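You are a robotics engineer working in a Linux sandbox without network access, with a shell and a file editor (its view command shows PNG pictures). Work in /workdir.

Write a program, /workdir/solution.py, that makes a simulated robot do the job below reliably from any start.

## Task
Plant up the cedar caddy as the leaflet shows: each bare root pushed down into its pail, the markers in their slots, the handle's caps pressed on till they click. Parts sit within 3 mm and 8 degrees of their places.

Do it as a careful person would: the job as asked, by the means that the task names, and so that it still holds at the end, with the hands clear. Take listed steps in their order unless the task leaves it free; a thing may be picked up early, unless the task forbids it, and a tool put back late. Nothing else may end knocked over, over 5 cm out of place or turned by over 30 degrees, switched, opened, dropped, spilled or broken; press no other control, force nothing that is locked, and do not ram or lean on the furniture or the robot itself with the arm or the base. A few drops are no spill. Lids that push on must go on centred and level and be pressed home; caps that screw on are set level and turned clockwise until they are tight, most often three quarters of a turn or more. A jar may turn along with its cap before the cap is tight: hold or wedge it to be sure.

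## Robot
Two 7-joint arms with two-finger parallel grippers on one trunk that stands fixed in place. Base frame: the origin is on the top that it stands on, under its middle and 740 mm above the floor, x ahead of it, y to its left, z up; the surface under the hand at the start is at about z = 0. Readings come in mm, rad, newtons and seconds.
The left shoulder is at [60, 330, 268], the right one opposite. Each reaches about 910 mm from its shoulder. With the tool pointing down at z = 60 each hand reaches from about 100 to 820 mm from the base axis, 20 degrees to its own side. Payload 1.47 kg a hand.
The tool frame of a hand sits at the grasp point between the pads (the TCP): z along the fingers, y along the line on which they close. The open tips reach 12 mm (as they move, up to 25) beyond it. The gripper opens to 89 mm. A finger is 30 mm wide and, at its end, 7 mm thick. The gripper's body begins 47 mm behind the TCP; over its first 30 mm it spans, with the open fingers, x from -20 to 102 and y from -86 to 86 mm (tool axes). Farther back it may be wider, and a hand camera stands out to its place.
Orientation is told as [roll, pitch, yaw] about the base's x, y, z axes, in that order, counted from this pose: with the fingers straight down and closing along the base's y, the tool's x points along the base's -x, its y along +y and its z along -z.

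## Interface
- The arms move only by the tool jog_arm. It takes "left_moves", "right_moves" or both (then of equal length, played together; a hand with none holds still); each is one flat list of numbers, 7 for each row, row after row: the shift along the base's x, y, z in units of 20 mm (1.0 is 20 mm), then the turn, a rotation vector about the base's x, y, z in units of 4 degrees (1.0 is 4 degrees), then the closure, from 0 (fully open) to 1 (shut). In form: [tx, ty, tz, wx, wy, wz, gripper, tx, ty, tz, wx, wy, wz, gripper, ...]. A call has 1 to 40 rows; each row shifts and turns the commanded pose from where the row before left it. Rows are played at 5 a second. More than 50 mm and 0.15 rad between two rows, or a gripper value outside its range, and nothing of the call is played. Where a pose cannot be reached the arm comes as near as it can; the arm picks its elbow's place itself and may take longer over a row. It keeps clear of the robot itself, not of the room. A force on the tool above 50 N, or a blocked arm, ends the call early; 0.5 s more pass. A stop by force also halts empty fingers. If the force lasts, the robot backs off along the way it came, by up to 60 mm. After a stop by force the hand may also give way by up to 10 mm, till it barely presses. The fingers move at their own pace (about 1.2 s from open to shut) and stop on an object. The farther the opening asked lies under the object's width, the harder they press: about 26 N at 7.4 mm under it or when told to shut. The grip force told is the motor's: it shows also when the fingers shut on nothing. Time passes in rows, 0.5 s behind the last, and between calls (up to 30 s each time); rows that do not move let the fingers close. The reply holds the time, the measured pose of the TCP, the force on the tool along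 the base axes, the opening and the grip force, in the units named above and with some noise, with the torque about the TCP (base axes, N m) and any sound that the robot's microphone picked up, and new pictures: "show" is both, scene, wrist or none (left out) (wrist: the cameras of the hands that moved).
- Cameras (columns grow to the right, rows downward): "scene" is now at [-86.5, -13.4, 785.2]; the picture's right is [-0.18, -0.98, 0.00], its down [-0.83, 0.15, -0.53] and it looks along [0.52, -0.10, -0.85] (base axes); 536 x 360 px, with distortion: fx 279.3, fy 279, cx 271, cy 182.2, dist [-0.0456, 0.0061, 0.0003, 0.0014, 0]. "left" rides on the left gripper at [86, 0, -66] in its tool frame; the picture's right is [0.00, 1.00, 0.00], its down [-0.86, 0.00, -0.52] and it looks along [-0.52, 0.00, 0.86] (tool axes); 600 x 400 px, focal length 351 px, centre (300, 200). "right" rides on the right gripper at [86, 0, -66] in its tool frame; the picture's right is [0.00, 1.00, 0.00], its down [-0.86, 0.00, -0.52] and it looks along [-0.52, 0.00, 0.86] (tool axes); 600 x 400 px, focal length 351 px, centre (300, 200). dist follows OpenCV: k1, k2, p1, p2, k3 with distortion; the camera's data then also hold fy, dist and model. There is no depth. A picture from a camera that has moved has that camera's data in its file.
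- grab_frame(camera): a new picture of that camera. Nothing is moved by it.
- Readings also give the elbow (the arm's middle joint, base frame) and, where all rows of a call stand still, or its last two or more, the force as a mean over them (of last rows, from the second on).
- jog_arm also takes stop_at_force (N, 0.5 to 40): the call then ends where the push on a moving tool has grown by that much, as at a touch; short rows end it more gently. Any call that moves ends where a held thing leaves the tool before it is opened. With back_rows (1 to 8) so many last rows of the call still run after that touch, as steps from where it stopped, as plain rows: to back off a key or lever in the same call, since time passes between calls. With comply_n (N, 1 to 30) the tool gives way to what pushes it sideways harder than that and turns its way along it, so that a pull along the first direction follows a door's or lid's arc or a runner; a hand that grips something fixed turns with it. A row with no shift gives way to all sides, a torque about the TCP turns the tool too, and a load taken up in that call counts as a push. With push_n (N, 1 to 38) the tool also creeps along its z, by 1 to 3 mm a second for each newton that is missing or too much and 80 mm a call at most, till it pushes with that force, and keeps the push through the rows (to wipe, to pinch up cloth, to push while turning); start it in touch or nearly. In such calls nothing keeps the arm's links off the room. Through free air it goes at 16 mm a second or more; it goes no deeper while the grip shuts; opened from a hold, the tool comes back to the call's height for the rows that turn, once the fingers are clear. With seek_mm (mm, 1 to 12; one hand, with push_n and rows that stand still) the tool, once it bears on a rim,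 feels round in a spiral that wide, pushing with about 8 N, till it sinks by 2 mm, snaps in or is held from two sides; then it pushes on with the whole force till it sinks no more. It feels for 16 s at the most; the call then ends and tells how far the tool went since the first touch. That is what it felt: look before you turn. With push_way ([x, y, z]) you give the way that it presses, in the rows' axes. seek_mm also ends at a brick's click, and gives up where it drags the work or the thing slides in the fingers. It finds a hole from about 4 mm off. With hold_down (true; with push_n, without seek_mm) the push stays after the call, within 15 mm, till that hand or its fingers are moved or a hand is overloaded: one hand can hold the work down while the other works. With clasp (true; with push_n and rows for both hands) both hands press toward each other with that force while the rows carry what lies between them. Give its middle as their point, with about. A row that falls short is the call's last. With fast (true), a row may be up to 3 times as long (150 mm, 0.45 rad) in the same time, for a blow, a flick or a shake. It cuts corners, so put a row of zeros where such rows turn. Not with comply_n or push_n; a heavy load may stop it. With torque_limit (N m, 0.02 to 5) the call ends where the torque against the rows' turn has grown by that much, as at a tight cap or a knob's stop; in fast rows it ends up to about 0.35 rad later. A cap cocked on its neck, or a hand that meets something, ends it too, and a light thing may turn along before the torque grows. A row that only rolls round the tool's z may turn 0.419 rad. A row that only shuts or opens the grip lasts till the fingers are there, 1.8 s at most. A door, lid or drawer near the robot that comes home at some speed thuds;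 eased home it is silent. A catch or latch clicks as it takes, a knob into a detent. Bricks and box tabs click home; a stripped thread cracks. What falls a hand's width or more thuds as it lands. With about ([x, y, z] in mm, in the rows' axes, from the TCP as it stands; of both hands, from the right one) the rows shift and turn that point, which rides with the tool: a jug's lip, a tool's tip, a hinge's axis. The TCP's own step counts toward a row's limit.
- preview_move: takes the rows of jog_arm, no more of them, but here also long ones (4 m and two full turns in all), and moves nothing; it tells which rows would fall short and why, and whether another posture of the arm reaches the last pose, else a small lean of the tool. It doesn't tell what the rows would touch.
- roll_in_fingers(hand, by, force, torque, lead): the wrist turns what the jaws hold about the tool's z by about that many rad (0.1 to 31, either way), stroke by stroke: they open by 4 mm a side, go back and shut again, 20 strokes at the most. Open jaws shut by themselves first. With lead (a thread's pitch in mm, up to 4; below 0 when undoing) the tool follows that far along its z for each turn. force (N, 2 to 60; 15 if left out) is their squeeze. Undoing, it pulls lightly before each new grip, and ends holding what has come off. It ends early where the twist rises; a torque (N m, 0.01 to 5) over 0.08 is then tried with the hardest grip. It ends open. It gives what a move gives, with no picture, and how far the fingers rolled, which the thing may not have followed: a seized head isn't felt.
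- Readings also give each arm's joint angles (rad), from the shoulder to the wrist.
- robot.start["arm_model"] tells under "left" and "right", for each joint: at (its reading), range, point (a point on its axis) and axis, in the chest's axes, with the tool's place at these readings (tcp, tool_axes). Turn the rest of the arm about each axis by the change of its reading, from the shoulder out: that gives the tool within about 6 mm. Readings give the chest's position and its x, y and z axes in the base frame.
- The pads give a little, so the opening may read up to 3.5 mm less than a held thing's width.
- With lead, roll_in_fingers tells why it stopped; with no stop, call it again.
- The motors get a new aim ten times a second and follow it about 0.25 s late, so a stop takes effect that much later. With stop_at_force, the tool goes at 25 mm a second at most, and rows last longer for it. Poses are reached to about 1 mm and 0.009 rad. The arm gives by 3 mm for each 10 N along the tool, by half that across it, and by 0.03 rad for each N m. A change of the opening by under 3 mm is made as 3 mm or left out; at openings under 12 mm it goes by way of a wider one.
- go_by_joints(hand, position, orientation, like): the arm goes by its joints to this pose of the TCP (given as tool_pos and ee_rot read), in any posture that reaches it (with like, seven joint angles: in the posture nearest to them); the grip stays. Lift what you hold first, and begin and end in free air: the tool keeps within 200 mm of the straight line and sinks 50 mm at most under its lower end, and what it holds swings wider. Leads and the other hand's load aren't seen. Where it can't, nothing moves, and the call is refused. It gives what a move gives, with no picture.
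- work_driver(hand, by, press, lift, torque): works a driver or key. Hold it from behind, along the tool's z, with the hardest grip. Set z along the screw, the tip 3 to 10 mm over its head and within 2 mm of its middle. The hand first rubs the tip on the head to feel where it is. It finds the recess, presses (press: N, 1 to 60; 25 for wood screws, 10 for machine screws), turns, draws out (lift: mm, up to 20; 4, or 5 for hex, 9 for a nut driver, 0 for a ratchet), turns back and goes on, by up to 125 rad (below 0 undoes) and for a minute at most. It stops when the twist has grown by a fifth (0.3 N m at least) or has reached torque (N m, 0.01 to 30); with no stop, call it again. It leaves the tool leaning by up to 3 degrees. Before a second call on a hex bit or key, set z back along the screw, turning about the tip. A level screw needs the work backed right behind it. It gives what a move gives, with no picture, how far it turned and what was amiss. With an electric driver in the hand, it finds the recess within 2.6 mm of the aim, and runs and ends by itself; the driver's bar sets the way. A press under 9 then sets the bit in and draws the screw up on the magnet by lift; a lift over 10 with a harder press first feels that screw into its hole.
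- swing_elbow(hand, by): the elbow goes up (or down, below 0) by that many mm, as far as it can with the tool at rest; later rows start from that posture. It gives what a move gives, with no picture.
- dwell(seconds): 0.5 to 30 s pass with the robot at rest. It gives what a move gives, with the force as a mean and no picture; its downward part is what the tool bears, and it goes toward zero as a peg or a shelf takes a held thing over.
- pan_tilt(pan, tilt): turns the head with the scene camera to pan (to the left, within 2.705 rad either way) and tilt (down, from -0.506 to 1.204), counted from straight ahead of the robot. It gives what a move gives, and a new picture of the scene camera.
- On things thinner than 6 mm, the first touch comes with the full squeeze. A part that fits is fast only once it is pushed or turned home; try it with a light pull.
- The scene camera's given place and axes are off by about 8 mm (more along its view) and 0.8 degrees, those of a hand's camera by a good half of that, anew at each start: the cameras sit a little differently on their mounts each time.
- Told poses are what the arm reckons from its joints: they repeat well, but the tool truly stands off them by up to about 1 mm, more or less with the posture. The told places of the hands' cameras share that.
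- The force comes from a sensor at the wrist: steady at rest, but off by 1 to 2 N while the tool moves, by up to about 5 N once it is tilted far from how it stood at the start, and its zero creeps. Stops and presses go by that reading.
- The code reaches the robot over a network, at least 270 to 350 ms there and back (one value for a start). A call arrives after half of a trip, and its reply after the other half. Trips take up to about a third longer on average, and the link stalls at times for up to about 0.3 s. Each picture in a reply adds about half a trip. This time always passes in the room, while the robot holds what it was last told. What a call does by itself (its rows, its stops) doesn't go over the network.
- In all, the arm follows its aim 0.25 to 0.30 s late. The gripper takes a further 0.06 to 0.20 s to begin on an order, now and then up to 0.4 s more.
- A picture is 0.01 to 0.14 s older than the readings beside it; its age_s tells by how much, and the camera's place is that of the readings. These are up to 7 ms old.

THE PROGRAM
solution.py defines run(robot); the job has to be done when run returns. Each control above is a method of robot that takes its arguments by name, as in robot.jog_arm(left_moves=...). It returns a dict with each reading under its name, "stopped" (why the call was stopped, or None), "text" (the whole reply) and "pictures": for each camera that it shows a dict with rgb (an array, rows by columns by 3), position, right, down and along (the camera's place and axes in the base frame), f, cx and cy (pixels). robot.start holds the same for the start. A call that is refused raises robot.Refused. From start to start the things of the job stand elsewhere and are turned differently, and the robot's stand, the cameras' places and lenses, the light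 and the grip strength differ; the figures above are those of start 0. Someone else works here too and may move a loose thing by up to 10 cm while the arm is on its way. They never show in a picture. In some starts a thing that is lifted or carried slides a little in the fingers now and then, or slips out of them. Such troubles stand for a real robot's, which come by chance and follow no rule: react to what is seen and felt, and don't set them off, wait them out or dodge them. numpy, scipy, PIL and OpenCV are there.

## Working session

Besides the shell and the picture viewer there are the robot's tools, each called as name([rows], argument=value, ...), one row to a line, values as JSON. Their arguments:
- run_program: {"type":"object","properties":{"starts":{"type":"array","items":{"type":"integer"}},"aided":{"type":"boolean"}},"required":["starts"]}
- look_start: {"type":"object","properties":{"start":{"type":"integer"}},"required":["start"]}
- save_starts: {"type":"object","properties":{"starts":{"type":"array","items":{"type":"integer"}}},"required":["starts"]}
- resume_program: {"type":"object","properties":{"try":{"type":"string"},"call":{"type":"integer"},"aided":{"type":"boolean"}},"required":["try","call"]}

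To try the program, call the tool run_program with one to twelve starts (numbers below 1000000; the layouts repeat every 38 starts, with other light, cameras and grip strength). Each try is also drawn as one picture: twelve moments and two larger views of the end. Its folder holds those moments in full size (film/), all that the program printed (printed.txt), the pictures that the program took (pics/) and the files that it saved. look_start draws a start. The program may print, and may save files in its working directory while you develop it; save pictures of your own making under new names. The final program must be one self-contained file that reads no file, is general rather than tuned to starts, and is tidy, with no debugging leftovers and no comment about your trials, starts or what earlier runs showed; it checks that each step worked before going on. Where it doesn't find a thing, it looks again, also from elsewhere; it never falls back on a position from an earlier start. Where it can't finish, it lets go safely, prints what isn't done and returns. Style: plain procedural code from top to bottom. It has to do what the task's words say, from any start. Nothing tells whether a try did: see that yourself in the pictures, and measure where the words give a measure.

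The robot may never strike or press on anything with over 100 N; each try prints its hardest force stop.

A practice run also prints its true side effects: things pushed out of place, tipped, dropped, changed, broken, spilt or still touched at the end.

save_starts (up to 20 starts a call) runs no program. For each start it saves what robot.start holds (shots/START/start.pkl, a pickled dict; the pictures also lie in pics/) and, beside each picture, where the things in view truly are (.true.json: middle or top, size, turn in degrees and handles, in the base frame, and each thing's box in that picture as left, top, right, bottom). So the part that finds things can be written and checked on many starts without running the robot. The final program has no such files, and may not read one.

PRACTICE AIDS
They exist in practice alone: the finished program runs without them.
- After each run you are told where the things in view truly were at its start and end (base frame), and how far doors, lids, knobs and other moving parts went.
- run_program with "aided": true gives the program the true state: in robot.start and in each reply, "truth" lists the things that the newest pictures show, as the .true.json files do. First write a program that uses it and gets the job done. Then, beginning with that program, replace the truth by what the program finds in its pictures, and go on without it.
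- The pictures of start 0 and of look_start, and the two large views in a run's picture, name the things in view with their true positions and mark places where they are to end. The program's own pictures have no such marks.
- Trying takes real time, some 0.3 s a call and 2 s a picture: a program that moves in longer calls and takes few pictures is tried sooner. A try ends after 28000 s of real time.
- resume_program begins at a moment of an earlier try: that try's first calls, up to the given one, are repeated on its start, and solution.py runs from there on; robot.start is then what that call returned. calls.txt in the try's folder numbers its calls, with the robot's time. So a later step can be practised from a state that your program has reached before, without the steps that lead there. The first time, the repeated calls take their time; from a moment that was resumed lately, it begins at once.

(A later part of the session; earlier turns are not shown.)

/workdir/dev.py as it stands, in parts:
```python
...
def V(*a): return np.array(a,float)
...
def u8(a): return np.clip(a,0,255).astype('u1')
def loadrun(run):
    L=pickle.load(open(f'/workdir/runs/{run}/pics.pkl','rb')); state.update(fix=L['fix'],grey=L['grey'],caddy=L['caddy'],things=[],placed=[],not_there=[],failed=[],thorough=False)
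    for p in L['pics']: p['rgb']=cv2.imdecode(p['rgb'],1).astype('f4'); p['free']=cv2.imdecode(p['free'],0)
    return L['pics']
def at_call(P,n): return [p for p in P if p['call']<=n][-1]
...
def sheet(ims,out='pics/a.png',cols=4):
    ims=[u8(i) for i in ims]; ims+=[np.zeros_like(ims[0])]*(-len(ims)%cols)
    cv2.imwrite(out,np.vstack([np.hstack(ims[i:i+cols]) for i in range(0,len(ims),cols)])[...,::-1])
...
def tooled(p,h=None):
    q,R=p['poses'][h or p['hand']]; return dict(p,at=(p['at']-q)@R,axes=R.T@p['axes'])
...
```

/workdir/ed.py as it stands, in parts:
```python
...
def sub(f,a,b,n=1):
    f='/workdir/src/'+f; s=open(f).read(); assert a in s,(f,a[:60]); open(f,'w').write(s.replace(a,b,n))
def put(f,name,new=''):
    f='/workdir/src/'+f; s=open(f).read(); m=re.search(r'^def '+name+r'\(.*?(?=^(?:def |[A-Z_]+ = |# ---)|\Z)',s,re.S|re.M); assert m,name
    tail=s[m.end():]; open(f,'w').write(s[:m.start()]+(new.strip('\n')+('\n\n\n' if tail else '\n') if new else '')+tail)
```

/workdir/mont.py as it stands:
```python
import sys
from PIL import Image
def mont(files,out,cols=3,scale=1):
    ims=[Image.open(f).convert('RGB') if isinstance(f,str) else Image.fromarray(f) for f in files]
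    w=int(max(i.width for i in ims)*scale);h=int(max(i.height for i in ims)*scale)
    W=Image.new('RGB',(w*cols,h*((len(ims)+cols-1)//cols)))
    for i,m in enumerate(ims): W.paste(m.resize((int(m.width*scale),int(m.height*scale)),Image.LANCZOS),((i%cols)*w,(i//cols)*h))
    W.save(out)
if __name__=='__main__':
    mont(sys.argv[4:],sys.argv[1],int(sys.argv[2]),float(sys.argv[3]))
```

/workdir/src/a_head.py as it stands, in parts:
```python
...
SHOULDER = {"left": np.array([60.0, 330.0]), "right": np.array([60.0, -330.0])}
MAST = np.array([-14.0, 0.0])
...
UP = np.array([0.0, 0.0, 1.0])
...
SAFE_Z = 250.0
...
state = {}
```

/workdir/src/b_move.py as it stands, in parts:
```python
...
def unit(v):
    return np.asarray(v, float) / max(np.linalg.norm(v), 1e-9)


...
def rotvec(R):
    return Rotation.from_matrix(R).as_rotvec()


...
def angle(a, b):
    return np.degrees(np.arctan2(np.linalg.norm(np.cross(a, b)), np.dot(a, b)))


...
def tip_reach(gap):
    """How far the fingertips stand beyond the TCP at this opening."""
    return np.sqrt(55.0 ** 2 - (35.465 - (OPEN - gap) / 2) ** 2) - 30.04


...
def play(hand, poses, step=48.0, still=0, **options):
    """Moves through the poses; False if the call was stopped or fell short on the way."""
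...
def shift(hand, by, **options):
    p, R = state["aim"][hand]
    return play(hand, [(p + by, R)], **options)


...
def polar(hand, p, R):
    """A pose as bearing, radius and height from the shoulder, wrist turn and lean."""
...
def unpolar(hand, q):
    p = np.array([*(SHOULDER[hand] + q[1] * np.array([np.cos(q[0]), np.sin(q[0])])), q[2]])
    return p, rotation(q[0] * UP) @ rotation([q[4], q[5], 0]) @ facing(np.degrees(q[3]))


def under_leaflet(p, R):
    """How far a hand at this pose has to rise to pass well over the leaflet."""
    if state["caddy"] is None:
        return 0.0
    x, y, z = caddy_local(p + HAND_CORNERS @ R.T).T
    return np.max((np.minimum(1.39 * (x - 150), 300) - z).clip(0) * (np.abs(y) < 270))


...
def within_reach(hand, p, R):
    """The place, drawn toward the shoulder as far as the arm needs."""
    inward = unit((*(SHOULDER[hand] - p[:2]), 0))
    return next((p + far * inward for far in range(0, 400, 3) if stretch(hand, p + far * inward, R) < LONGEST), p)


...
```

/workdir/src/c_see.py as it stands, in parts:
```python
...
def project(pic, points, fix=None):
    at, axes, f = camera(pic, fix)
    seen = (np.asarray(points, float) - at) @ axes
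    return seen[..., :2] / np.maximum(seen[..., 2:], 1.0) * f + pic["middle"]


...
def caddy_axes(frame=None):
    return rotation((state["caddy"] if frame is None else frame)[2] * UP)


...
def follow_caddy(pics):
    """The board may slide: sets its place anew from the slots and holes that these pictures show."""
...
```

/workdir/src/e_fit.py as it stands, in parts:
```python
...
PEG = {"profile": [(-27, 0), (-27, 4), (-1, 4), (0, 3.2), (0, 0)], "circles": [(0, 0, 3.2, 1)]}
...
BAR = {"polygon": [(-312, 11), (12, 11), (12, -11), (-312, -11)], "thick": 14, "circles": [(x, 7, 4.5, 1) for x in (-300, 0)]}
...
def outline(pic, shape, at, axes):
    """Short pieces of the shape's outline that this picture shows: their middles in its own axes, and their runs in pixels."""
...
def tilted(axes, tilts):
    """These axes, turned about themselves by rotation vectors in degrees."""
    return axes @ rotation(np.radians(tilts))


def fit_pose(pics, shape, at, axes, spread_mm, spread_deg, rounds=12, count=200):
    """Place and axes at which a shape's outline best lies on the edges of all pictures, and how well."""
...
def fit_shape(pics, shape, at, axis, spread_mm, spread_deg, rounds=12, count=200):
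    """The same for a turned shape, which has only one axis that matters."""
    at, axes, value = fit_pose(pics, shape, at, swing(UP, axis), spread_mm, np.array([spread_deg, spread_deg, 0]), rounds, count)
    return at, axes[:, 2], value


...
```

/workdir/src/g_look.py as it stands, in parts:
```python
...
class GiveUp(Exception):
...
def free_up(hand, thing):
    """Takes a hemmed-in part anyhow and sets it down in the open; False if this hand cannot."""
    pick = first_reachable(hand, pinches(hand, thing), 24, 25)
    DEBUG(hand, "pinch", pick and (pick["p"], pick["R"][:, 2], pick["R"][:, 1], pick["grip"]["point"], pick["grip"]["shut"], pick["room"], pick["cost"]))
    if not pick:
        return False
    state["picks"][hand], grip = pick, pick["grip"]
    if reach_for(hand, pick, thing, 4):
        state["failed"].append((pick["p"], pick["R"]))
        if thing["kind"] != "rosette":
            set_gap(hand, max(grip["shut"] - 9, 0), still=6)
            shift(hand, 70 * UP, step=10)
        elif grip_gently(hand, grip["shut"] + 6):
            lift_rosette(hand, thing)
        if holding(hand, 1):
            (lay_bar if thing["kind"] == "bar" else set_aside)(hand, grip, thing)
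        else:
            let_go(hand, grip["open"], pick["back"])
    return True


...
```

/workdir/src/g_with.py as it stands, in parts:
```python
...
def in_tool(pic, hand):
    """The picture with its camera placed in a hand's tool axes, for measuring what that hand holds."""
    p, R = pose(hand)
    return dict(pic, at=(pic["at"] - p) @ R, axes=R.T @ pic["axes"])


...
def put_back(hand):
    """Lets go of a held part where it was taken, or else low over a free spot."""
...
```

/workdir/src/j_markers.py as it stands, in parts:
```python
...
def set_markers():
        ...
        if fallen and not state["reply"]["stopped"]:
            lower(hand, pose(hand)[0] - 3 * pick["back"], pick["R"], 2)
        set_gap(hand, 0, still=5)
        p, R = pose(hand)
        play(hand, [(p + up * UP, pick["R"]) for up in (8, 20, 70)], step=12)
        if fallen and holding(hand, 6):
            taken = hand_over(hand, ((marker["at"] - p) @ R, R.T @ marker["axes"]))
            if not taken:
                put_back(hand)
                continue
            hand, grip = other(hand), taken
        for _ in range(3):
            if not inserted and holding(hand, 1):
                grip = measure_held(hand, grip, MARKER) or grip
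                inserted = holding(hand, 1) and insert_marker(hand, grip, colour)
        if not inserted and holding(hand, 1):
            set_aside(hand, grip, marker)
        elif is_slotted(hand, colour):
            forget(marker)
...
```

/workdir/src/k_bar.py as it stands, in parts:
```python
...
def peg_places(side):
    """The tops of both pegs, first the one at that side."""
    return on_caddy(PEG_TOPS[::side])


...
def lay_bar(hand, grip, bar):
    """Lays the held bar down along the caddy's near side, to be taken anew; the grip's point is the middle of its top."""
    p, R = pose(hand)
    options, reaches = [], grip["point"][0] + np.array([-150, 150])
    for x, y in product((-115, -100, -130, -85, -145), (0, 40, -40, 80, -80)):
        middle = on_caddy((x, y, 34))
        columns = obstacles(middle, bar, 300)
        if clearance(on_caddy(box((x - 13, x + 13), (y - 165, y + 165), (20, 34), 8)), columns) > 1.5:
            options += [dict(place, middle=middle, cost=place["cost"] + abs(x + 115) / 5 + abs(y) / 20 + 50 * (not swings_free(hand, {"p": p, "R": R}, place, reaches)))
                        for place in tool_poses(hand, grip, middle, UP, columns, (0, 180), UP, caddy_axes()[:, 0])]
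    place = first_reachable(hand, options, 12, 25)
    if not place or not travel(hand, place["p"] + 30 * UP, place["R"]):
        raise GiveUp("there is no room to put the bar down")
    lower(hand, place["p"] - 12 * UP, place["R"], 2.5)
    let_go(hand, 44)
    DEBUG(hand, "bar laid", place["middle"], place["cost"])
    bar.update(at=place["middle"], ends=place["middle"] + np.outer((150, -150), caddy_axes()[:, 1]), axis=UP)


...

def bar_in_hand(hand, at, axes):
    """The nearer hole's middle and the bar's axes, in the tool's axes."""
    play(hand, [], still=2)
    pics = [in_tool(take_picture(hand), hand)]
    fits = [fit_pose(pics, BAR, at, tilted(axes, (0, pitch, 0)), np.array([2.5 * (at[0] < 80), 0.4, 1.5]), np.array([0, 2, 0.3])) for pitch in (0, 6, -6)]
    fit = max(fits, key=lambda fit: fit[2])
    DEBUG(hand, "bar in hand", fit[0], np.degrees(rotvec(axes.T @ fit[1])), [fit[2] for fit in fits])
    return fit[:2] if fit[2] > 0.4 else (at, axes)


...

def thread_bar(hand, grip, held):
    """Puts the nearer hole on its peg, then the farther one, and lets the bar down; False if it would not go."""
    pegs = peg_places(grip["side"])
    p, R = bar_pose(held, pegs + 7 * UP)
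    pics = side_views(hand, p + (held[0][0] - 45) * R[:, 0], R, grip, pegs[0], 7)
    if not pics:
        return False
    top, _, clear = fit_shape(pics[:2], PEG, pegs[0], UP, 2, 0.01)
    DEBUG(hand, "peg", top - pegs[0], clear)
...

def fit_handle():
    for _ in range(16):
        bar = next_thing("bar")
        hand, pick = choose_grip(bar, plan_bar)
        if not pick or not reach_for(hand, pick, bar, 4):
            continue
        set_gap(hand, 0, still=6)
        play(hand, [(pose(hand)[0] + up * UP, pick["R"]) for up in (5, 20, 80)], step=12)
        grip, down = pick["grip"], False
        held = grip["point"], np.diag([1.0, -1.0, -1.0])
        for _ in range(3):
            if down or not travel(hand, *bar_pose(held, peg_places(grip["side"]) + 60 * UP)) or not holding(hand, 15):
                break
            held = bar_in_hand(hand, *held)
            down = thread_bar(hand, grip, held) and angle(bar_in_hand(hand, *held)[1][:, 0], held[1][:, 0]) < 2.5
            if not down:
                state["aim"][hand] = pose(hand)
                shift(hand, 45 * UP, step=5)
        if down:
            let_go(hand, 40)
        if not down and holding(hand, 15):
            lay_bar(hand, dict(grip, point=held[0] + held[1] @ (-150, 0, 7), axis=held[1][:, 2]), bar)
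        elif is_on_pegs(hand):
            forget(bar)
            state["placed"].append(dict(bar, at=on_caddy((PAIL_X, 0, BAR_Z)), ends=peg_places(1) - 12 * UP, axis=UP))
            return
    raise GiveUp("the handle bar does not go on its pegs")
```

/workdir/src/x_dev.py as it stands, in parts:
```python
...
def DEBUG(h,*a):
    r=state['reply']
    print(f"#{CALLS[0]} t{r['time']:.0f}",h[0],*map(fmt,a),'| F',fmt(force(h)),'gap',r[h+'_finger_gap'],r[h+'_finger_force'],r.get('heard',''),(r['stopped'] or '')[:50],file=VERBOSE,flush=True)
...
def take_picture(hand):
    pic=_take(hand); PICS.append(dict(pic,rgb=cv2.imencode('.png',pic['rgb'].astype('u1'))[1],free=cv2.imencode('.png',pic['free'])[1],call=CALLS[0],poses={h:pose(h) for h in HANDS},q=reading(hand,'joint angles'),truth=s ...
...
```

```bash
cd /workdir; cat > t_x.py <<'E'
from dev import *
P=loadrun('051_start34')
p=tooled(at_call(P,96))
at=V(60,0,tip_reach(22)-3.5); axes=np.diag([1.,-1,-1])
ims=[]
for pitch in (0,6,-6):
    a,A,c=fit_pose([p], BAR, at, tilted(axes, (0, pitch, 0)), np.array([2.5 , 0.4, 1.5]), np.array([0, 2, 0.3]))
    print(a,np.degrees(rotvec(axes.T@A)),c)
    im=cv2.resize(u8(p['rgb']),None,fx=2,fy=2,interpolation=cv2.INTER_CUBIC)
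    pts,_=outline(p,BAR,a,A); px=project(p,a+pts@A.T)*2+0.5
    for x,y in px: cv2.circle(im,(int(round(x)),int(round(y))),1,(255,0,255),-1)
    ims.append(im[:,400:800])
sheet(ims,cols=3)
E
python t_x.py; grep -h "bar in hand" runs/04[4-9]*/debug.txt runs/05*/debug.txt | cut -c1-100 | awk '{$1="";$2="";print}' | cut -d'|' -f1 | head -70
```

```text
[59.7   0.56 21.51] [0.   0.19 0.01] 0.9007898045862903
[58.71  0.59 21.53] [0.04 7.47 0.83] 0.9121659309704659
[59.71  0.58 21.53] [ 0.   -0.03 -0.02] 0.8999278115226552
  r bar in hand [60.1 -0.1 21.6] [0. 0.87 0.21] (0.98 0.98 0.98) 
  r bar in hand [60. 0. 22.] [ 0.01 -0.11 -0.23] (0.90 0.90 0.90) 
  l bar in hand [60.7 -0.6 21.4] [0. 0.66 0.26] (0.96 0.96 0.96) 
  l bar in hand [60.9 -0.7 21.6] [-0.01 -0.14 -0.22] (0.85 0.85 0.85) 
  r bar in hand [60.4 -0.2 20.9] [-0. 0.57 -0.05] (0.97 0.96 0.96) 
  r bar in hand [60.4 -0.3 21.9] [-0.01 -0.12 0.15] (0.86 0.86 0.86) 
  l bar in hand [60.7 -0.6 22.1] [0.01 0.41 0.11] (0.94 0.94 0.93) 
  l bar in hand [60.8 -0.8 21.9] [-0. 0.04 0.07] (0.85 0.85 0.85) 
  r bar in hand [59.4 0.3 25.9] [-0. 0.53 -0.13] (0.99 0.99 0.98) 
  r bar in hand [59.1 -0. 27.2] [-0. 0.97 0.11] (0.92 0.92 0.92) 
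  r bar in hand [60.7 -0.5 22.2] [-0. 0.48 0.04] (0.92 0.86 0.92) 
  r bar in hand [60.8 -0.4 22.2] [0. 0.3 0.06] (0.83 0.83 0.83) 
  r bar in hand [60.4 -0.8 21.7] [-0.01 0.34 0.1 ] (0.92 0.92 0.93) 
  r bar in hand [60.6 -0.8 21.9] [ 0.01 0.08 -0.19] (0.87 0.87 0.87) 
  r bar in hand [62.3 -0.4 19.8] [ 0. -0.02 0.18] (0.96 0.96 0.96) 
  r bar in hand [62.1 -0.3 19.8] [0. 0.15 0.05] (0.87 0.87 0.87) 
  r bar in hand [58.1 1.1 23. ] [-0. -0.5 -0.21] (0.94 0.93 0.94) 
  r bar in hand [58.2 0.6 22.9] [ 0. -0. 0.16] (0.92 0.91 0.92) 
  r bar in hand [59.7 -1.1 22.9] [ 0. 0.26 -0.18] (0.91 0.91 0.90) 
  r bar in hand [59.9 -1.2 23.4] [-0. 0.37 -0.01] (0.88 0.88 0.87) 
  l bar in hand [60.3 0.1 20.4] [ 0.01 -0.55 -0.1 ] (0.84 0.84 0.84) 
  l bar in hand [60.2 -0.1 20.3] [ 0. -0.29 0.09] (0.82 0.82 0.82) 
  r bar in hand [61.9 -0.1 20.1] [-0. 0.63 0.21] (0.94 0.94 0.94) 
  r bar in hand [62.1 -0.9 20.4] [-0. 0.63 0.18] (0.89 0.88 0.88) 
  r bar in hand [60.4 0.9 19.4] [ 0.01 -0.04 0.14] (0.84 0.85 0.84) 
  r bar in hand [60.6 1. 19.6] [-0.02 -0.72 -0.3 ] (0.84 0.84 0.84) 
  r bar in hand [59.9 -0.2 21.1] [-0. -0.71 0.2 ] (0.92 0.81 0.92) 
  r bar in hand [59.9 -0.6 21.3] [ 0. -0.05 -0.15] (0.88 0.88 0.88) 
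  r bar in hand [58.7 0.6 21.5] [0. 7.5 0.8] (0.90 0.91 0.90) 
  r bar in hand [59. 1.9 25.8] [-0. 8.3 -0.4] (0.71 0.84 0.76) 
  r bar in hand [58.1 2.3 27.4] [-0. 4.4 -0.5] (0.78 0.78 0.72) 
  r bar in hand [60.7 0.6 23. ] [-0. 0.61 -0.11] (1.00 1.00 1.00) 
  r bar in hand [60.6 0.8 23.8] [-0.01 0.09 -0.1 ] (0.89 0.89 0.89) 
  r bar in hand [60.3 0.6 21.3] [-0. 0.31 -0.1 ] (0.92 0.92 0.92) 
  r bar in hand [60.3 0.6 22. ] [0. 0.03 0.2 ] (0.88 0.88 0.88) 
```

View /workdir/pics/a.png

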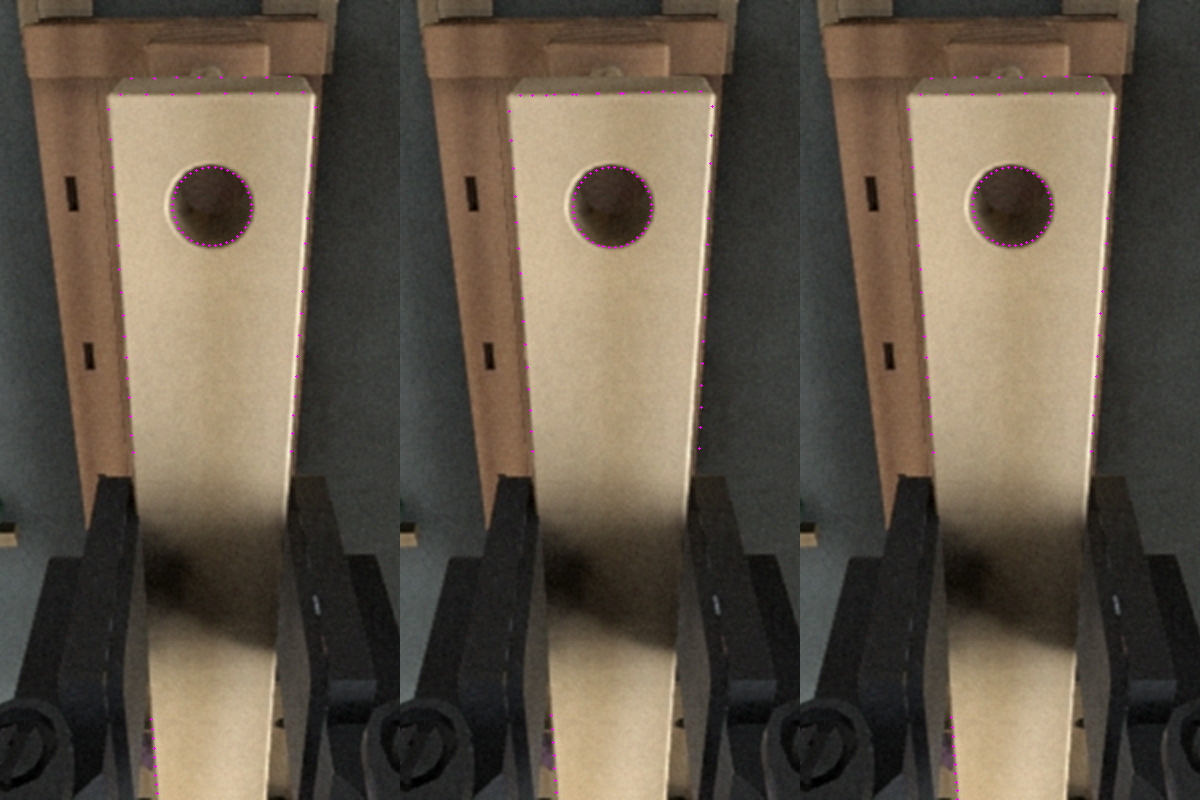

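```bash
cd /workdir; cp -r src src_051; cat > e1.py <<'E'
from ed import *
put('b_move.py','route','''def overhead(p):
    """A low place raised out of the clutter, and off the robot's own columns."""
    away = min((p[:2] - base for base in (MAST, *SHOULDER.values())), key=np.linalg.norm)
    return p if p[2] >= 160 else np.array([*(p[:2] + unit(away) * max(150 - np.linalg.norm(away), 0)), 190])


def route(hand, p, R, height=SAFE_Z):
    """Up to a safe height, round the shoulder without winding the wrist past its stop, and down."""
    p0, R0 = state["aim"][hand]
    a, b = polar(hand, overhead(p0), R0), polar(hand, overhead(p), R)
    a[2], b[2] = max(a[2], height), max(b[2], height)
    d = b - a
    length = np.linalg.norm([d[0] * max(a[1], b[1]), d[1], d[2]])
    n = int(np.ceil(max(length / 46, np.linalg.norm([d[0] + d[3], d[4], d[5]]) / 0.135, 1)))
    way = [(q + UP * under_leaflet(q, Q), Q) for q, Q in (unpolar(hand, a + d * i / n) for i in range(n + 1))]
    way = [(overhead(p0), R0)] * int(p0[2] < 160) + way + [(overhead(p), R)] * int(p[2] < 160)
    return [(within_reach(hand, q, Q), Q) for q, Q in way] + [(p, R)]
''')
sub('g_look.py','''            shift(hand, 70 * UP, step=10)
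        elif grip_gently''','''            if not shift(hand, 70 * UP, step=10):
                play(hand, [(pick["p"] + 70 * pick["back"], pick["R"])], step=10)
        elif grip_gently''')
put('k_bar.py','bar_in_hand','''def bar_in_hand(hand, at, axes, asides=(0,)):
    """The nearer hole's middle and the bar's axes, in the tool's axes; seen against the ground at these places to the side."""
    (p, R), pics = state["aim"][hand], []
    for aside in asides:
        play(hand, [(p + aside * caddy_axes()[:, 0], R)], still=2)
        pics.append(in_tool(take_picture(hand), hand))
    fits = [fit_pose(pics, BAR, at, tilted(axes, (0, pitch, 0)), np.array([2.5 * (at[0] < 80), 0.4, 1.5]), np.array([0, 2, 0.3])) for pitch in (0, 6, -6)]
    fit = max(fits, key=lambda fit: fit[2] + 0.03 * (angle(fit[1][:, 0], axes[:, 0]) < 2))
    DEBUG(hand, "bar in hand", fit[0], np.degrees(rotvec(axes.T @ fit[1])), [fit[2] for fit in fits])
    return fit[:2] if fit[2] > 0.4 else (at, axes)
''')
sub('k_bar.py','held = bar_in_hand(hand, *held)\n','held = bar_in_hand(hand, *held, (-70, -35, 0))\n')
sub('k_bar.py','''def thread_bar(hand, grip, held):''','''def thread_bar(hand, grip, held, again):''')
sub('k_bar.py','''        return False
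    top, _, clear = fit_shape(pics[:2], PEG''','''        return False
    if again:
        follow_caddy(pics)
        pegs = peg_places(grip["side"])
    top, _, clear = fit_shape(pics[:2], PEG''')
sub('k_bar.py','''def fit_handle():
    for _ in range(16):''','''def fit_handle():
    threaded = False
    for _ in range(16):''')
sub('k_bar.py','''            down = thread_bar(hand, grip, held) and angle(bar_in_hand(hand, *held)[1][:, 0], held[1][:, 0]) < 2.5
''','''            down = thread_bar(hand, grip, held, threaded) and angle(bar_in_hand(hand, *held)[1][:, 0], held[1][:, 0]) < 2.5
            threaded = True
''')
sub('k_bar.py','product((-115, -100, -130, -85, -145), (0, 40, -40, 80, -80))','product((-115, -100, -130, -85, -145, -78, -153), (0, 40, -40, 80, -80))')
sub('k_bar.py','''        raise GiveUp("there is no room to put the bar down")
''','''        put_back(hand)
        return
''')
sub('k_bar.py','''"""Lays the held bar down along the caddy's near side, to be taken anew; the grip's point is the middle of its top."""''','''"""Lays the held bar along the caddy's near side, or else where it was, to be taken anew; the grip's point is the middle of its top."""''')
E
python e1.py; cat src/h_pails.py src/i_rosettes.py src/j_markers.py
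```

```text
# ---------------------------------------------------------------- step 1: the pails

def pail_place(colour):
    return on_caddy((PAIL_X, PLACES_Y[PAILS.index(colour)], SOIL_Z))


def plan_pail(hand, pail):
    """A grip by the rim with room both where the pail stands and at its hole; a fallen one is taken aslant, or as it can be."""
    seat, columns, tilt, options = pail_place(pail["colour"]), obstacles(pail["at"], pail), angle(pail["axis"], UP), []
    if tilt < 45:
        for lean in (0, 12, -12, 22, -22):
            grip = leaning_grip(lean, 18 - 0.27 * abs(lean), 54, 68, beyond=7.5, cost=abs(lean) / 10)
            options += paired(tool_poses(hand, grip, pail["at"], pail["axis"], columns),
                              tool_poses(hand, grip, seat, UP, obstacles(seat, pail), way=UP))
        return options
    if tilt < 135:
        grips = [leaning_grip(side * lean, 10, 54, 66, beyond=7.5, cost=30 * (lean > 56)) for lean in (44, 34, 50, 70, 84) for side in (1, -1)]
        grips += [dict(leaning_grip(90, 0, 50, 64, cost=40 + abs(across)), axis=np.array([0.0, side, 0]), point=np.array([across, 17.5 * side, 15]))
                  for side in (1, -1) for across in (0, 8, -8)]
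    else:
        grips = [leaning_grip(lean, 10, 48, 66, beyond=-25, cost=30 * (lean == 180)) for lean in (135, -135, 180)]
    turns = (0, 10, -10, 20, -20) if tilt < 135 else range(0, 360, 20)
    return [option for grip in grips for option in tool_poses(hand, grip, pail["at"], pail["axis"], columns, turns)]


def lower_pail(hand, grip, colour):
    """Lets the held pail down into its hole; False if it would not go in."""
    seat = pail_place(colour)
    place = first_reachable(hand, tool_poses(hand, grip, seat, UP, obstacles(seat), way=UP))
    if not place or not travel(hand, place["p"] + 60 * UP, place["R"]) or not holding(hand, 40):
        return False
    p, R = place["p"], place["R"]
    error = settle(hand, p + 38 * UP, R, grip["point"], 0.7)
    lower(hand, state["aim"][hand][0] + error - 37 * UP, R, 4)
    DEBUG(hand, "pail down", pose(hand)[0] - p, place["room"], grip["point"], grip["axis"])
    if pose(hand)[0][2] - p[2] < 9:
        let_go(hand, 68)
        return True
    play(hand, [(p + 60 * UP, R)])
    return False


def is_seated(hand, colour):
    """Only an upright pail sinks deep enough for the hole in its soil to be at its place."""
    pics = [view_from(hand, pail_place(colour) + (30, aside, 240), 180, 20) for aside in (-70, 70)]
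    follow_caddy(pics)
    hole = find_mark(pics, pail_place(colour), (4.5,), 9)
    DEBUG(hand, "seated", hole is not None and hole - pail_place(colour))
    return hole is not None and np.linalg.norm(hole[:2] - pail_place(colour)[:2]) < 3 and hole[2] < SOIL_Z + 4


def seat_pails():
    for _ in range(40):
        if not still_wanted("pail", PAILS):
            return
        pail = next_thing("pail")
        hand, pick = choose_grip(pail, plan_pail)
        if not pick or not reach_for(hand, pick, pail):
            continue
        set_gap(hand, pick["grip"]["shut"] - 6)
        shift(hand, 70 * UP, step=20)
        grip, colour, lowered = pick["grip"], pail["colour"], False
        for attempt in range(3):
            if (attempt or pail["axis"][2] < 0.7) and holding(hand, 40) and angle(grip["axis"], -UP) < 56:
                grip = measure_held(hand, grip, PAIL) or grip
            if not holding(hand, 40) or angle(grip["axis"], -UP) > 30:
                break
            lowered = lower_pail(hand, grip, colour)
            if lowered:
                break
        if not lowered and holding(hand, 40):
            set_aside(hand, grip, pail)
        elif is_seated(hand, colour):
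            forget(pail)
            state["placed"].append(dict(pail, at=pail_place(colour), axis=UP))
    raise GiveUp("the pails could not all be seated")


# ---------------------------------------------------------------- step 2: the rosettes

PLANTED_Z = 76.7


def soil_hole(colour):
    return pail_place(PAILS[ROSETTES.index(colour)])


def crown_span(rosette, closing):
    """The crown's width along a line of closing, and the middle of that width."""
    along = (rosette["leaves"] - rosette["at"]) @ closing
    low, high = min(along.min(), -14.5), max(along.max(), 14.5)
    return high - low + 1.5, rosette["at"] + closing * (low + high) / 2


def planting_poses(hand, grip, colour, without=None):
    """Poses with the root ten millimetres deep in its pail."""
    hole = soil_hole(colour)
    return tool_poses(hand, grip, hole + (CROWN - 10) * UP, UP, obstacles(hole, without), way=UP)


def plan_rosette(hand, rosette):
    """A standing crown is taken where it is narrow; a lying one aslant, so that the hand can set it upright, or else from above."""
    axis, columns, options = rosette["axis"], obstacles(rosette["at"], rosette), []
    if axis[2] > 0.9:
        lines = [direction(azimuth, 90) for azimuth in range(0, 180, 10)]
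        widths = np.array([crown_span(rosette, line)[0] for line in lines])
        costs = 0.4 * (widths - widths.min()) + 1.5 * (widths - np.minimum(np.roll(widths, 1), np.roll(widths, -1))).clip(0)
        holds = [(0, 9, 0, 0), (15, 8, 0, 1), (-15, 8, 0, 1), (30, 7, 0, 3), (0, 9, 7, 9), (0, 9, -7, 9)]
    else:
        lines = [rotation(np.radians(roll) * axis) @ unit(np.cross(UP, axis)) for roll in (0, 10, -10, 20, -20)]
        costs = [0, 1, 1, 3, 3]
        holds = [(side * lean, depth, side * across, cost + 4 * (side < 0)) for side in (1, -1) for lean, depth, across, cost in
                 ((44, 7, 0, 3), (44, 5.5, 0, 4.5), (35, 6, -3, 0), (52, 7, 2, 12), (26, 5, -5, 0),
                  (69, 7, 0, 40), (69, 7, 8, 42), (69, 7, -8, 42), (58, 7, 8, 42), (85, 7, -6, 43), (85, 7, 6, 43))]
    if axis[2] < -0.2:
        lines, costs = [rotation(np.radians(roll) * axis) @ lines[0] for roll in range(0, 180, 15)], [0] * 12
        holds = [(side * lean, depth, side * across, lean / 2) for side in (1, -1) for lean in (85, 110, 135, 155, 180) for depth in (7, 5) for across in (0, -8, 8)]
    for lean, depth, across, cost in holds:
        places = planting_poses(hand, leaning_grip(lean, depth, 35, 46, across=across), rosette["colour"], rosette)
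        for line, more in zip(lines, costs):
            width, middle = crown_span(rosette, line)
            for spare in (14, 7):
                grip = leaning_grip(lean, depth, width - 2, width + spare, across=across, cost=cost + more + 3 * (spare < 10))
                picks = tool_poses(hand, grip, middle, axis, columns, (0, 180), closing=line)
                options += picks if abs(lean) > 56 else paired(picks, places)
    return options


def grip_gently(hand, gap):
    """Tries ever narrower openings, and lets the leaves spring back between them, till they press back a little."""
    narrowest = max(gap - 17, 3)
    while gap > narrowest:
        set_gap(hand, gap + 4.5)
        set_gap(hand, gap)
        pressure = squeeze(hand)
        DEBUG(hand, "  squeeze", gap, pressure)
        if pressure > 1.4:
            return True
        gap -= np.clip((1.9 - pressure) / 0.8, 0.6, 1.6)
    return False


def lift_rosette(hand, rosette):
    """Straight up, unless the root lies under the edge of the stand or the caddy."""
    tip = caddy_local(rosette["at"] - CROWN * rosette["axis"])
    for x, y, half_x, half_y, *_ in (STAND, DECK):
        under = np.array([half_x, half_y]) + 6 - np.abs(tip[:2] - (x, y))
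        if rosette["axis"][2] < 0.9 and tip[2] < 25 and under.min() > 0:
            side = under.argmin()
            shift(hand, 3 * UP + caddy_axes()[:, side] * np.sign((tip[:2] - (x, y))[side]) * (under[side] + 3), step=4)
    shift(hand, 70 * UP, step=10)


def find_soil_hole(pics, near):
    """By the hole itself where that agrees with the outline of its pail, else by the outline; None if neither shows."""
    if not pics:
        return None
    mark, (fit, _, clear) = find_mark(pics, near, (4.5,), 7), fit_shape(pics, PAIL, near, UP, 1.5, 1)
    DEBUG("right", " soil", mark is not None and mark - near, fit - near, clear)
    if mark is not None and (clear < 0.5 or np.linalg.norm((mark - fit)[:2]) < 1.5):
        return mark
    return np.array([*fit[:2], near[2]]) if clear >= 0.5 else None


def insert_root(hand, grip, colour, place):
    """Feeds the root into the hole in the soil and lets go; False if it missed or has moved in the fingers."""
    before = take_picture(hand)
    p, R, hole = place["p"], place["R"], soil_hole(colour)
    found = find_soil_hole(side_views(hand, p + 10 * UP, R, grip, hole, CROWN), hole)
    DEBUG(hand, "hole", found is not None and found - hole, "room", place["room"], "yaw", np.degrees(reading(hand, "ee_rot")))
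    if found is None or not holding(hand, 20):
        return False
    p, points, columns = p + found - hole, grip_points(grip) @ R.T, obstacles(hole)
    deepest = max(down for down in range(10) if down == 0 or clearance(place["p"] - down * UP + points, columns) > 1.5)
    for across, aside in ((0, 0), (1.6, 0), (-1.6, 0), (0, 1.6), (0, -1.6)):
        if slid(hand, before, grip) > 3.5:
            DEBUG(hand, " slid")
            break
        top = p + 14 * UP + across * unit(R[:, 0] * (1, 1, 0)) + aside * unit(R[:, 1] * (1, 1, 0))
        error = settle(hand, top, R, grip["point"] - CROWN * grip["axis"])
        load = push_down(hand, p[2] + 3, 0.8, 1.5)
        DEBUG(hand, " poke", error, pose(hand)[0] - p, load, slid(hand, before, grip))
        if not holding(hand, 20) or (pose(hand)[0][2] < p[2] + 5 and (reading(hand, "finger_force") > 4 or slid(hand, before, grip) < 12)):
            if holding(hand, 20):
                load = push_down(hand, p[2] - deepest, 2.0, 1.5)
            DEBUG(hand, " in", deepest, pose(hand)[0] - p, load, state["heard"][-20:])
            let_go(hand, grip["open"])
            return True
        play(hand, [(top + 6 * UP, R)], step=5)
    shift(hand, 40 * UP, step=10)
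    return False


def stands_in_pail(hand, colour):
    place = soil_hole(colour) * (1, 1, 0) + PLANTED_Z * UP
    pics = [view_from(hand, place + (30, aside, 230), 180, 20) for aside in (-80, 80)]
    follow_caddy(pics)
    middle = nearest_blobs(pics, colour, place + 5 * UP, 200)[1]
    DEBUG(hand, "in pail", middle is not None and middle - place, tell(colour + " rosette"))
    return middle is not None and np.linalg.norm(middle[:2] - place[:2]) < 9 and -6 < middle[2] - place[2] < 26


def press_root_home(hand, colour, heard):
    """Presses on the crown till the root is heard to take, or the crown is down; False if it does not stand in its pail."""
    top = soil_hole(colour) * (1, 1, 0) + 85.5 * UP
    for _ in range(3):
        if not stands_in_pail(hand, colour):
            return False
        if "snap" in state["heard"][heard:] or press_on(hand, top, None, 14, 8, 1.0) < top[2] + 1.5 or "snap" in state["heard"][heard:]:
            return True
    raise GiveUp(f"the {colour} rosette does not go down into its pail")


def in_own_pail(rosette):
    return rosette["axis"][2] > 0.9 and np.linalg.norm((rosette["at"] - soil_hole(rosette["colour"]))[:2]) < 9


def note_planted(rosette):
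    forget(rosette)
    state["placed"].append(dict(rosette, at=soil_hole(rosette["colour"]) * (1, 1, 0) + PLANTED_Z * UP, axis=UP))


def plant_rosettes():
    for _ in range(40):
        wanted = still_wanted("rosette", ROSETTES)
        if not wanted:
            return
        rosette = min((next_thing("rosette", colour) for colour in wanted), key=lambda thing: (thing.get("hemmed in", 0), thing["axis"][2] < 0.9))
        colour, stood = rosette["colour"], rosette["axis"][2] > 0.9
        hand, pick = choose_grip(rosette, plan_rosette)
        if in_own_pail(rosette) and any(rosette is thing for thing in state["things"]) and press_root_home(hand, colour, len(state["heard"])):
            note_planted(rosette)
            continue
        if not pick or (stood and rosette["axis"][2] < 0.9 and len(wanted) > 1) or not reach_for(hand, pick, rosette, 4):
            continue
        if not grip_gently(hand, pick["grip"]["shut"] + 4.5):
            DEBUG(hand, "no grip")
            let_go(hand, pick["grip"]["open"], pick["back"])
            continue
        lift_rosette(hand, rosette)
        gap, heard, inserted = reading(hand, "finger_gap"), len(state["heard"]), False
        grip = dict(pick["grip"], shut=gap, open=gap + 9)
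        for _ in range(3):
            if inserted or not holding(hand, 20) or angle(grip["axis"], -UP) > 56:
                break
            measured = measure_held(hand, grip, ROOT, CROWN)
            if measured:
                grip, place = measured, first_reachable(hand, planting_poses(hand, measured, colour))
                if not place:
                    break
                inserted = insert_root(hand, grip, colour, place)
        if inserted and press_root_home(hand, colour, heard):
            note_planted(rosette)
        elif not inserted and holding(hand, 20):
            set_aside(hand, grip, rosette)
    raise GiveUp("the rosettes could not all be planted")


# ---------------------------------------------------------------- step 3: the markers

def slot_place(colour):
    return on_caddy((SLOT_X, PLACES_Y[MARKERS.index(colour)], DECK_Z))


def plan_marker(hand, marker):
    """A grip from above on the two faces of the head; a fallen marker is pinched by the edges of its stem."""
    columns, options = obstacles(marker["at"], marker), []
    for side in (1, -1):
        if marker["axis"][2] > 0.8:
            grip = dict(leaning_grip(0, 5, 3, 20), side=side * np.sign(marker["axes"][:, 1] @ caddy_axes()[:, 0]))
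            places = slot_poses(hand, grip, marker["colour"], marker)
            options += paired(tool_poses(hand, grip, marker["at"], marker["axis"], columns, (0,), UP, side * marker["axes"][:, 1]), places) if places else []
            continue
        for lean, along, wide in [(lean, along, wide) for lean in (90, 75, 105, 60) for along in (34, 42, 50) for wide in (26, 19)]:
            grip = leaning_grip(side * lean, 2, 12, wide, -along, cost=abs(lean - 90) / 3 + (along - 34) / 4 + (26 - wide) / 3 + 4 * (side < 0))
            options += tool_poses(hand, grip, marker["at"], marker["axis"], columns, (0, 180), closing=marker["axes"][:, 0])
    return options


def hand_over(giver, held):
    """The other hand takes a marker by the faces of its head; held is the head's place and axes in the giver's tool axes."""
    taker, side = other(giver), 1 if giver == "right" else -1
    head, axes = np.array([330.0, 0.0, 330.0]), upright_axes(unit((0, side, 1)), (0, -side, 1))
    R, grip = axes @ held[1].T, dict(leaning_grip(0, 5, 3, 20), side=0)
    Q = upright_axes(-axes[:, 2], np.cross(-axes[:, 2], (1, 0, 0)))
    set_gap(taker, 24, still=0)
    if not travel(giver, head - R @ held[0], R) or not travel(taker, head - Q @ (grip["point"] + 90 * UP), Q, 420):
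        return None
    pics = []
    for aside in (45, -35, 0):
        play(taker, [(head - Q @ (grip["point"] + (0, aside, 70)), Q)], step=20, still=2)
        pics.append(take_picture(taker))
    head, axes, clear = fit_pose(pics, MARKER, head, axes, 2.5, 4)
    DEBUG(taker, "handed", head, axes[:, 2], axes[:, 1], clear)
    Q = upright_axes(-axes[:, 2], axes[:, 1] * np.sign(axes[:, 1] @ Q[:, 1]))
    p = head + 0.5 * axes[:, 1] - Q @ grip["point"]
    if clear > 0.4 and holding(giver, 6) and play(taker, [(p - 40 * Q[:, 2], Q), (p - 30 * Q[:, 2], Q)], step=10, still=2):
        if lower(taker, 2 * p - 30 * Q[:, 2] - pose(taker)[0], Q, 3):
            set_gap(taker, 0, still=5)
            if holding(taker, 1):
                let_go(giver, 30, -R[:, 2])
                park(giver)
                return grip
    set_gap(taker, 24, still=4)
    play(taker, [(p - 90 * Q[:, 2], Q)], step=15)
    park(taker)
    return None


def slot_poses(hand, grip, colour, without=None):
    """The marker keeps the face that it showed in the rack; one that has fallen goes in either way round."""
    slot = slot_place(colour)
    return tool_poses(hand, grip, slot + 25 * UP, UP, obstacles(slot, without), (0,) if grip["side"] else (0, 180), UP,
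                      (grip["side"] or 1) * caddy_axes()[:, 0])


def insert_marker(hand, grip, colour):
    """Feeds the stem into its slot; False if it missed."""
    place = first_reachable(hand, slot_poses(hand, grip, colour))
    if not place:
        return False
    slot, R = slot_place(colour), place["R"]
    pics = side_views(hand, place["p"] + 20 * UP, R, grip, slot, 50)
    found = find_mark(pics, slot, (2.0, 6.0), 7, caddy_axes())
    DEBUG(hand, "slot", found is not None and found - slot, place["room"])
    if not pics or not holding(hand, 1):
        return False
    p = place["p"] + (0 if found is None else (found - slot) * (1, 1, 0))
    settle(hand, p + 36 * UP, R, grip["point"] - 50 * grip["axis"], 0.5)
    short = seek(hand, p[2], 20, 28, 12)
    DEBUG(hand, "marker in", short, pose(hand)[0] - p)
    if short < 4:
        let_go(hand, 14)
        return True
    play(hand, [(pose(hand)[0] + 45 * UP, R)], step=10)
    return False


def is_slotted(hand, colour):
    """Whether the marker stands in its slot; one that has not sunk right down is pressed home."""
    place = slot_place(colour) + 25 * UP
    for _ in range(3):
        pics = [view_from(hand, place + (140, aside, 220), 180, 0) for aside in (-70, 70)]
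        fits = [fit_pose(pics, MARKER, place + up * UP, upright_axes(UP, caddy_axes()[:, 0]), 1.5, 1.5) for up in (0, 6, 12)]
        at, axes, clear = max(fits, key=lambda fit: fit[2] - 0.004 * (fit[0][2] - place[2]))
        DEBUG(hand, "slotted", at - place, axes[:, 2], clear, tell(colour + " marker"))
        if clear < 0.4 or np.linalg.norm((at - place)[:2]) > 5:
            return False
        if at[2] < place[2] + 2.5 or press_on(hand, place + 12 * UP, None, at[2] - place[2], 10, 1.0) < place[2] + 14:
            return True
    return False


def set_markers():
    for _ in range(40):
        if not still_wanted("marker", MARKERS):
            return
        marker = next_thing("marker")
        hand, pick = choose_grip(marker, plan_marker)
        if not pick or not reach_for(hand, pick, marker, 4):
            continue
        grip, colour, fallen, inserted = pick["grip"], marker["colour"], marker["axis"][2] <= 0.8, False
        if fallen and not state["reply"]["stopped"]:
            lower(hand, pose(hand)[0] - 3 * pick["back"], pick["R"], 2)
        set_gap(hand, 0, still=5)
        p, R = pose(hand)
        play(hand, [(p + up * UP, pick["R"]) for up in (8, 20, 70)], step=12)
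        if fallen and holding(hand, 6):
            taken = hand_over(hand, ((marker["at"] - p) @ R, R.T @ marker["axes"]))
            if not taken:
                put_back(hand)
                continue
            hand, grip = other(hand), taken
        for _ in range(3):
            if not inserted and holding(hand, 1):
                grip = measure_held(hand, grip, MARKER) or grip
                inserted = holding(hand, 1) and insert_marker(hand, grip, colour)
        if not inserted and holding(hand, 1):
            set_aside(hand, grip, marker)
        elif is_slotted(hand, colour):
            forget(marker)
            state["placed"].append(dict(marker, at=slot_place(colour) + 25 * UP, axis=UP))
    raise GiveUp("the markers could not all be set")
```

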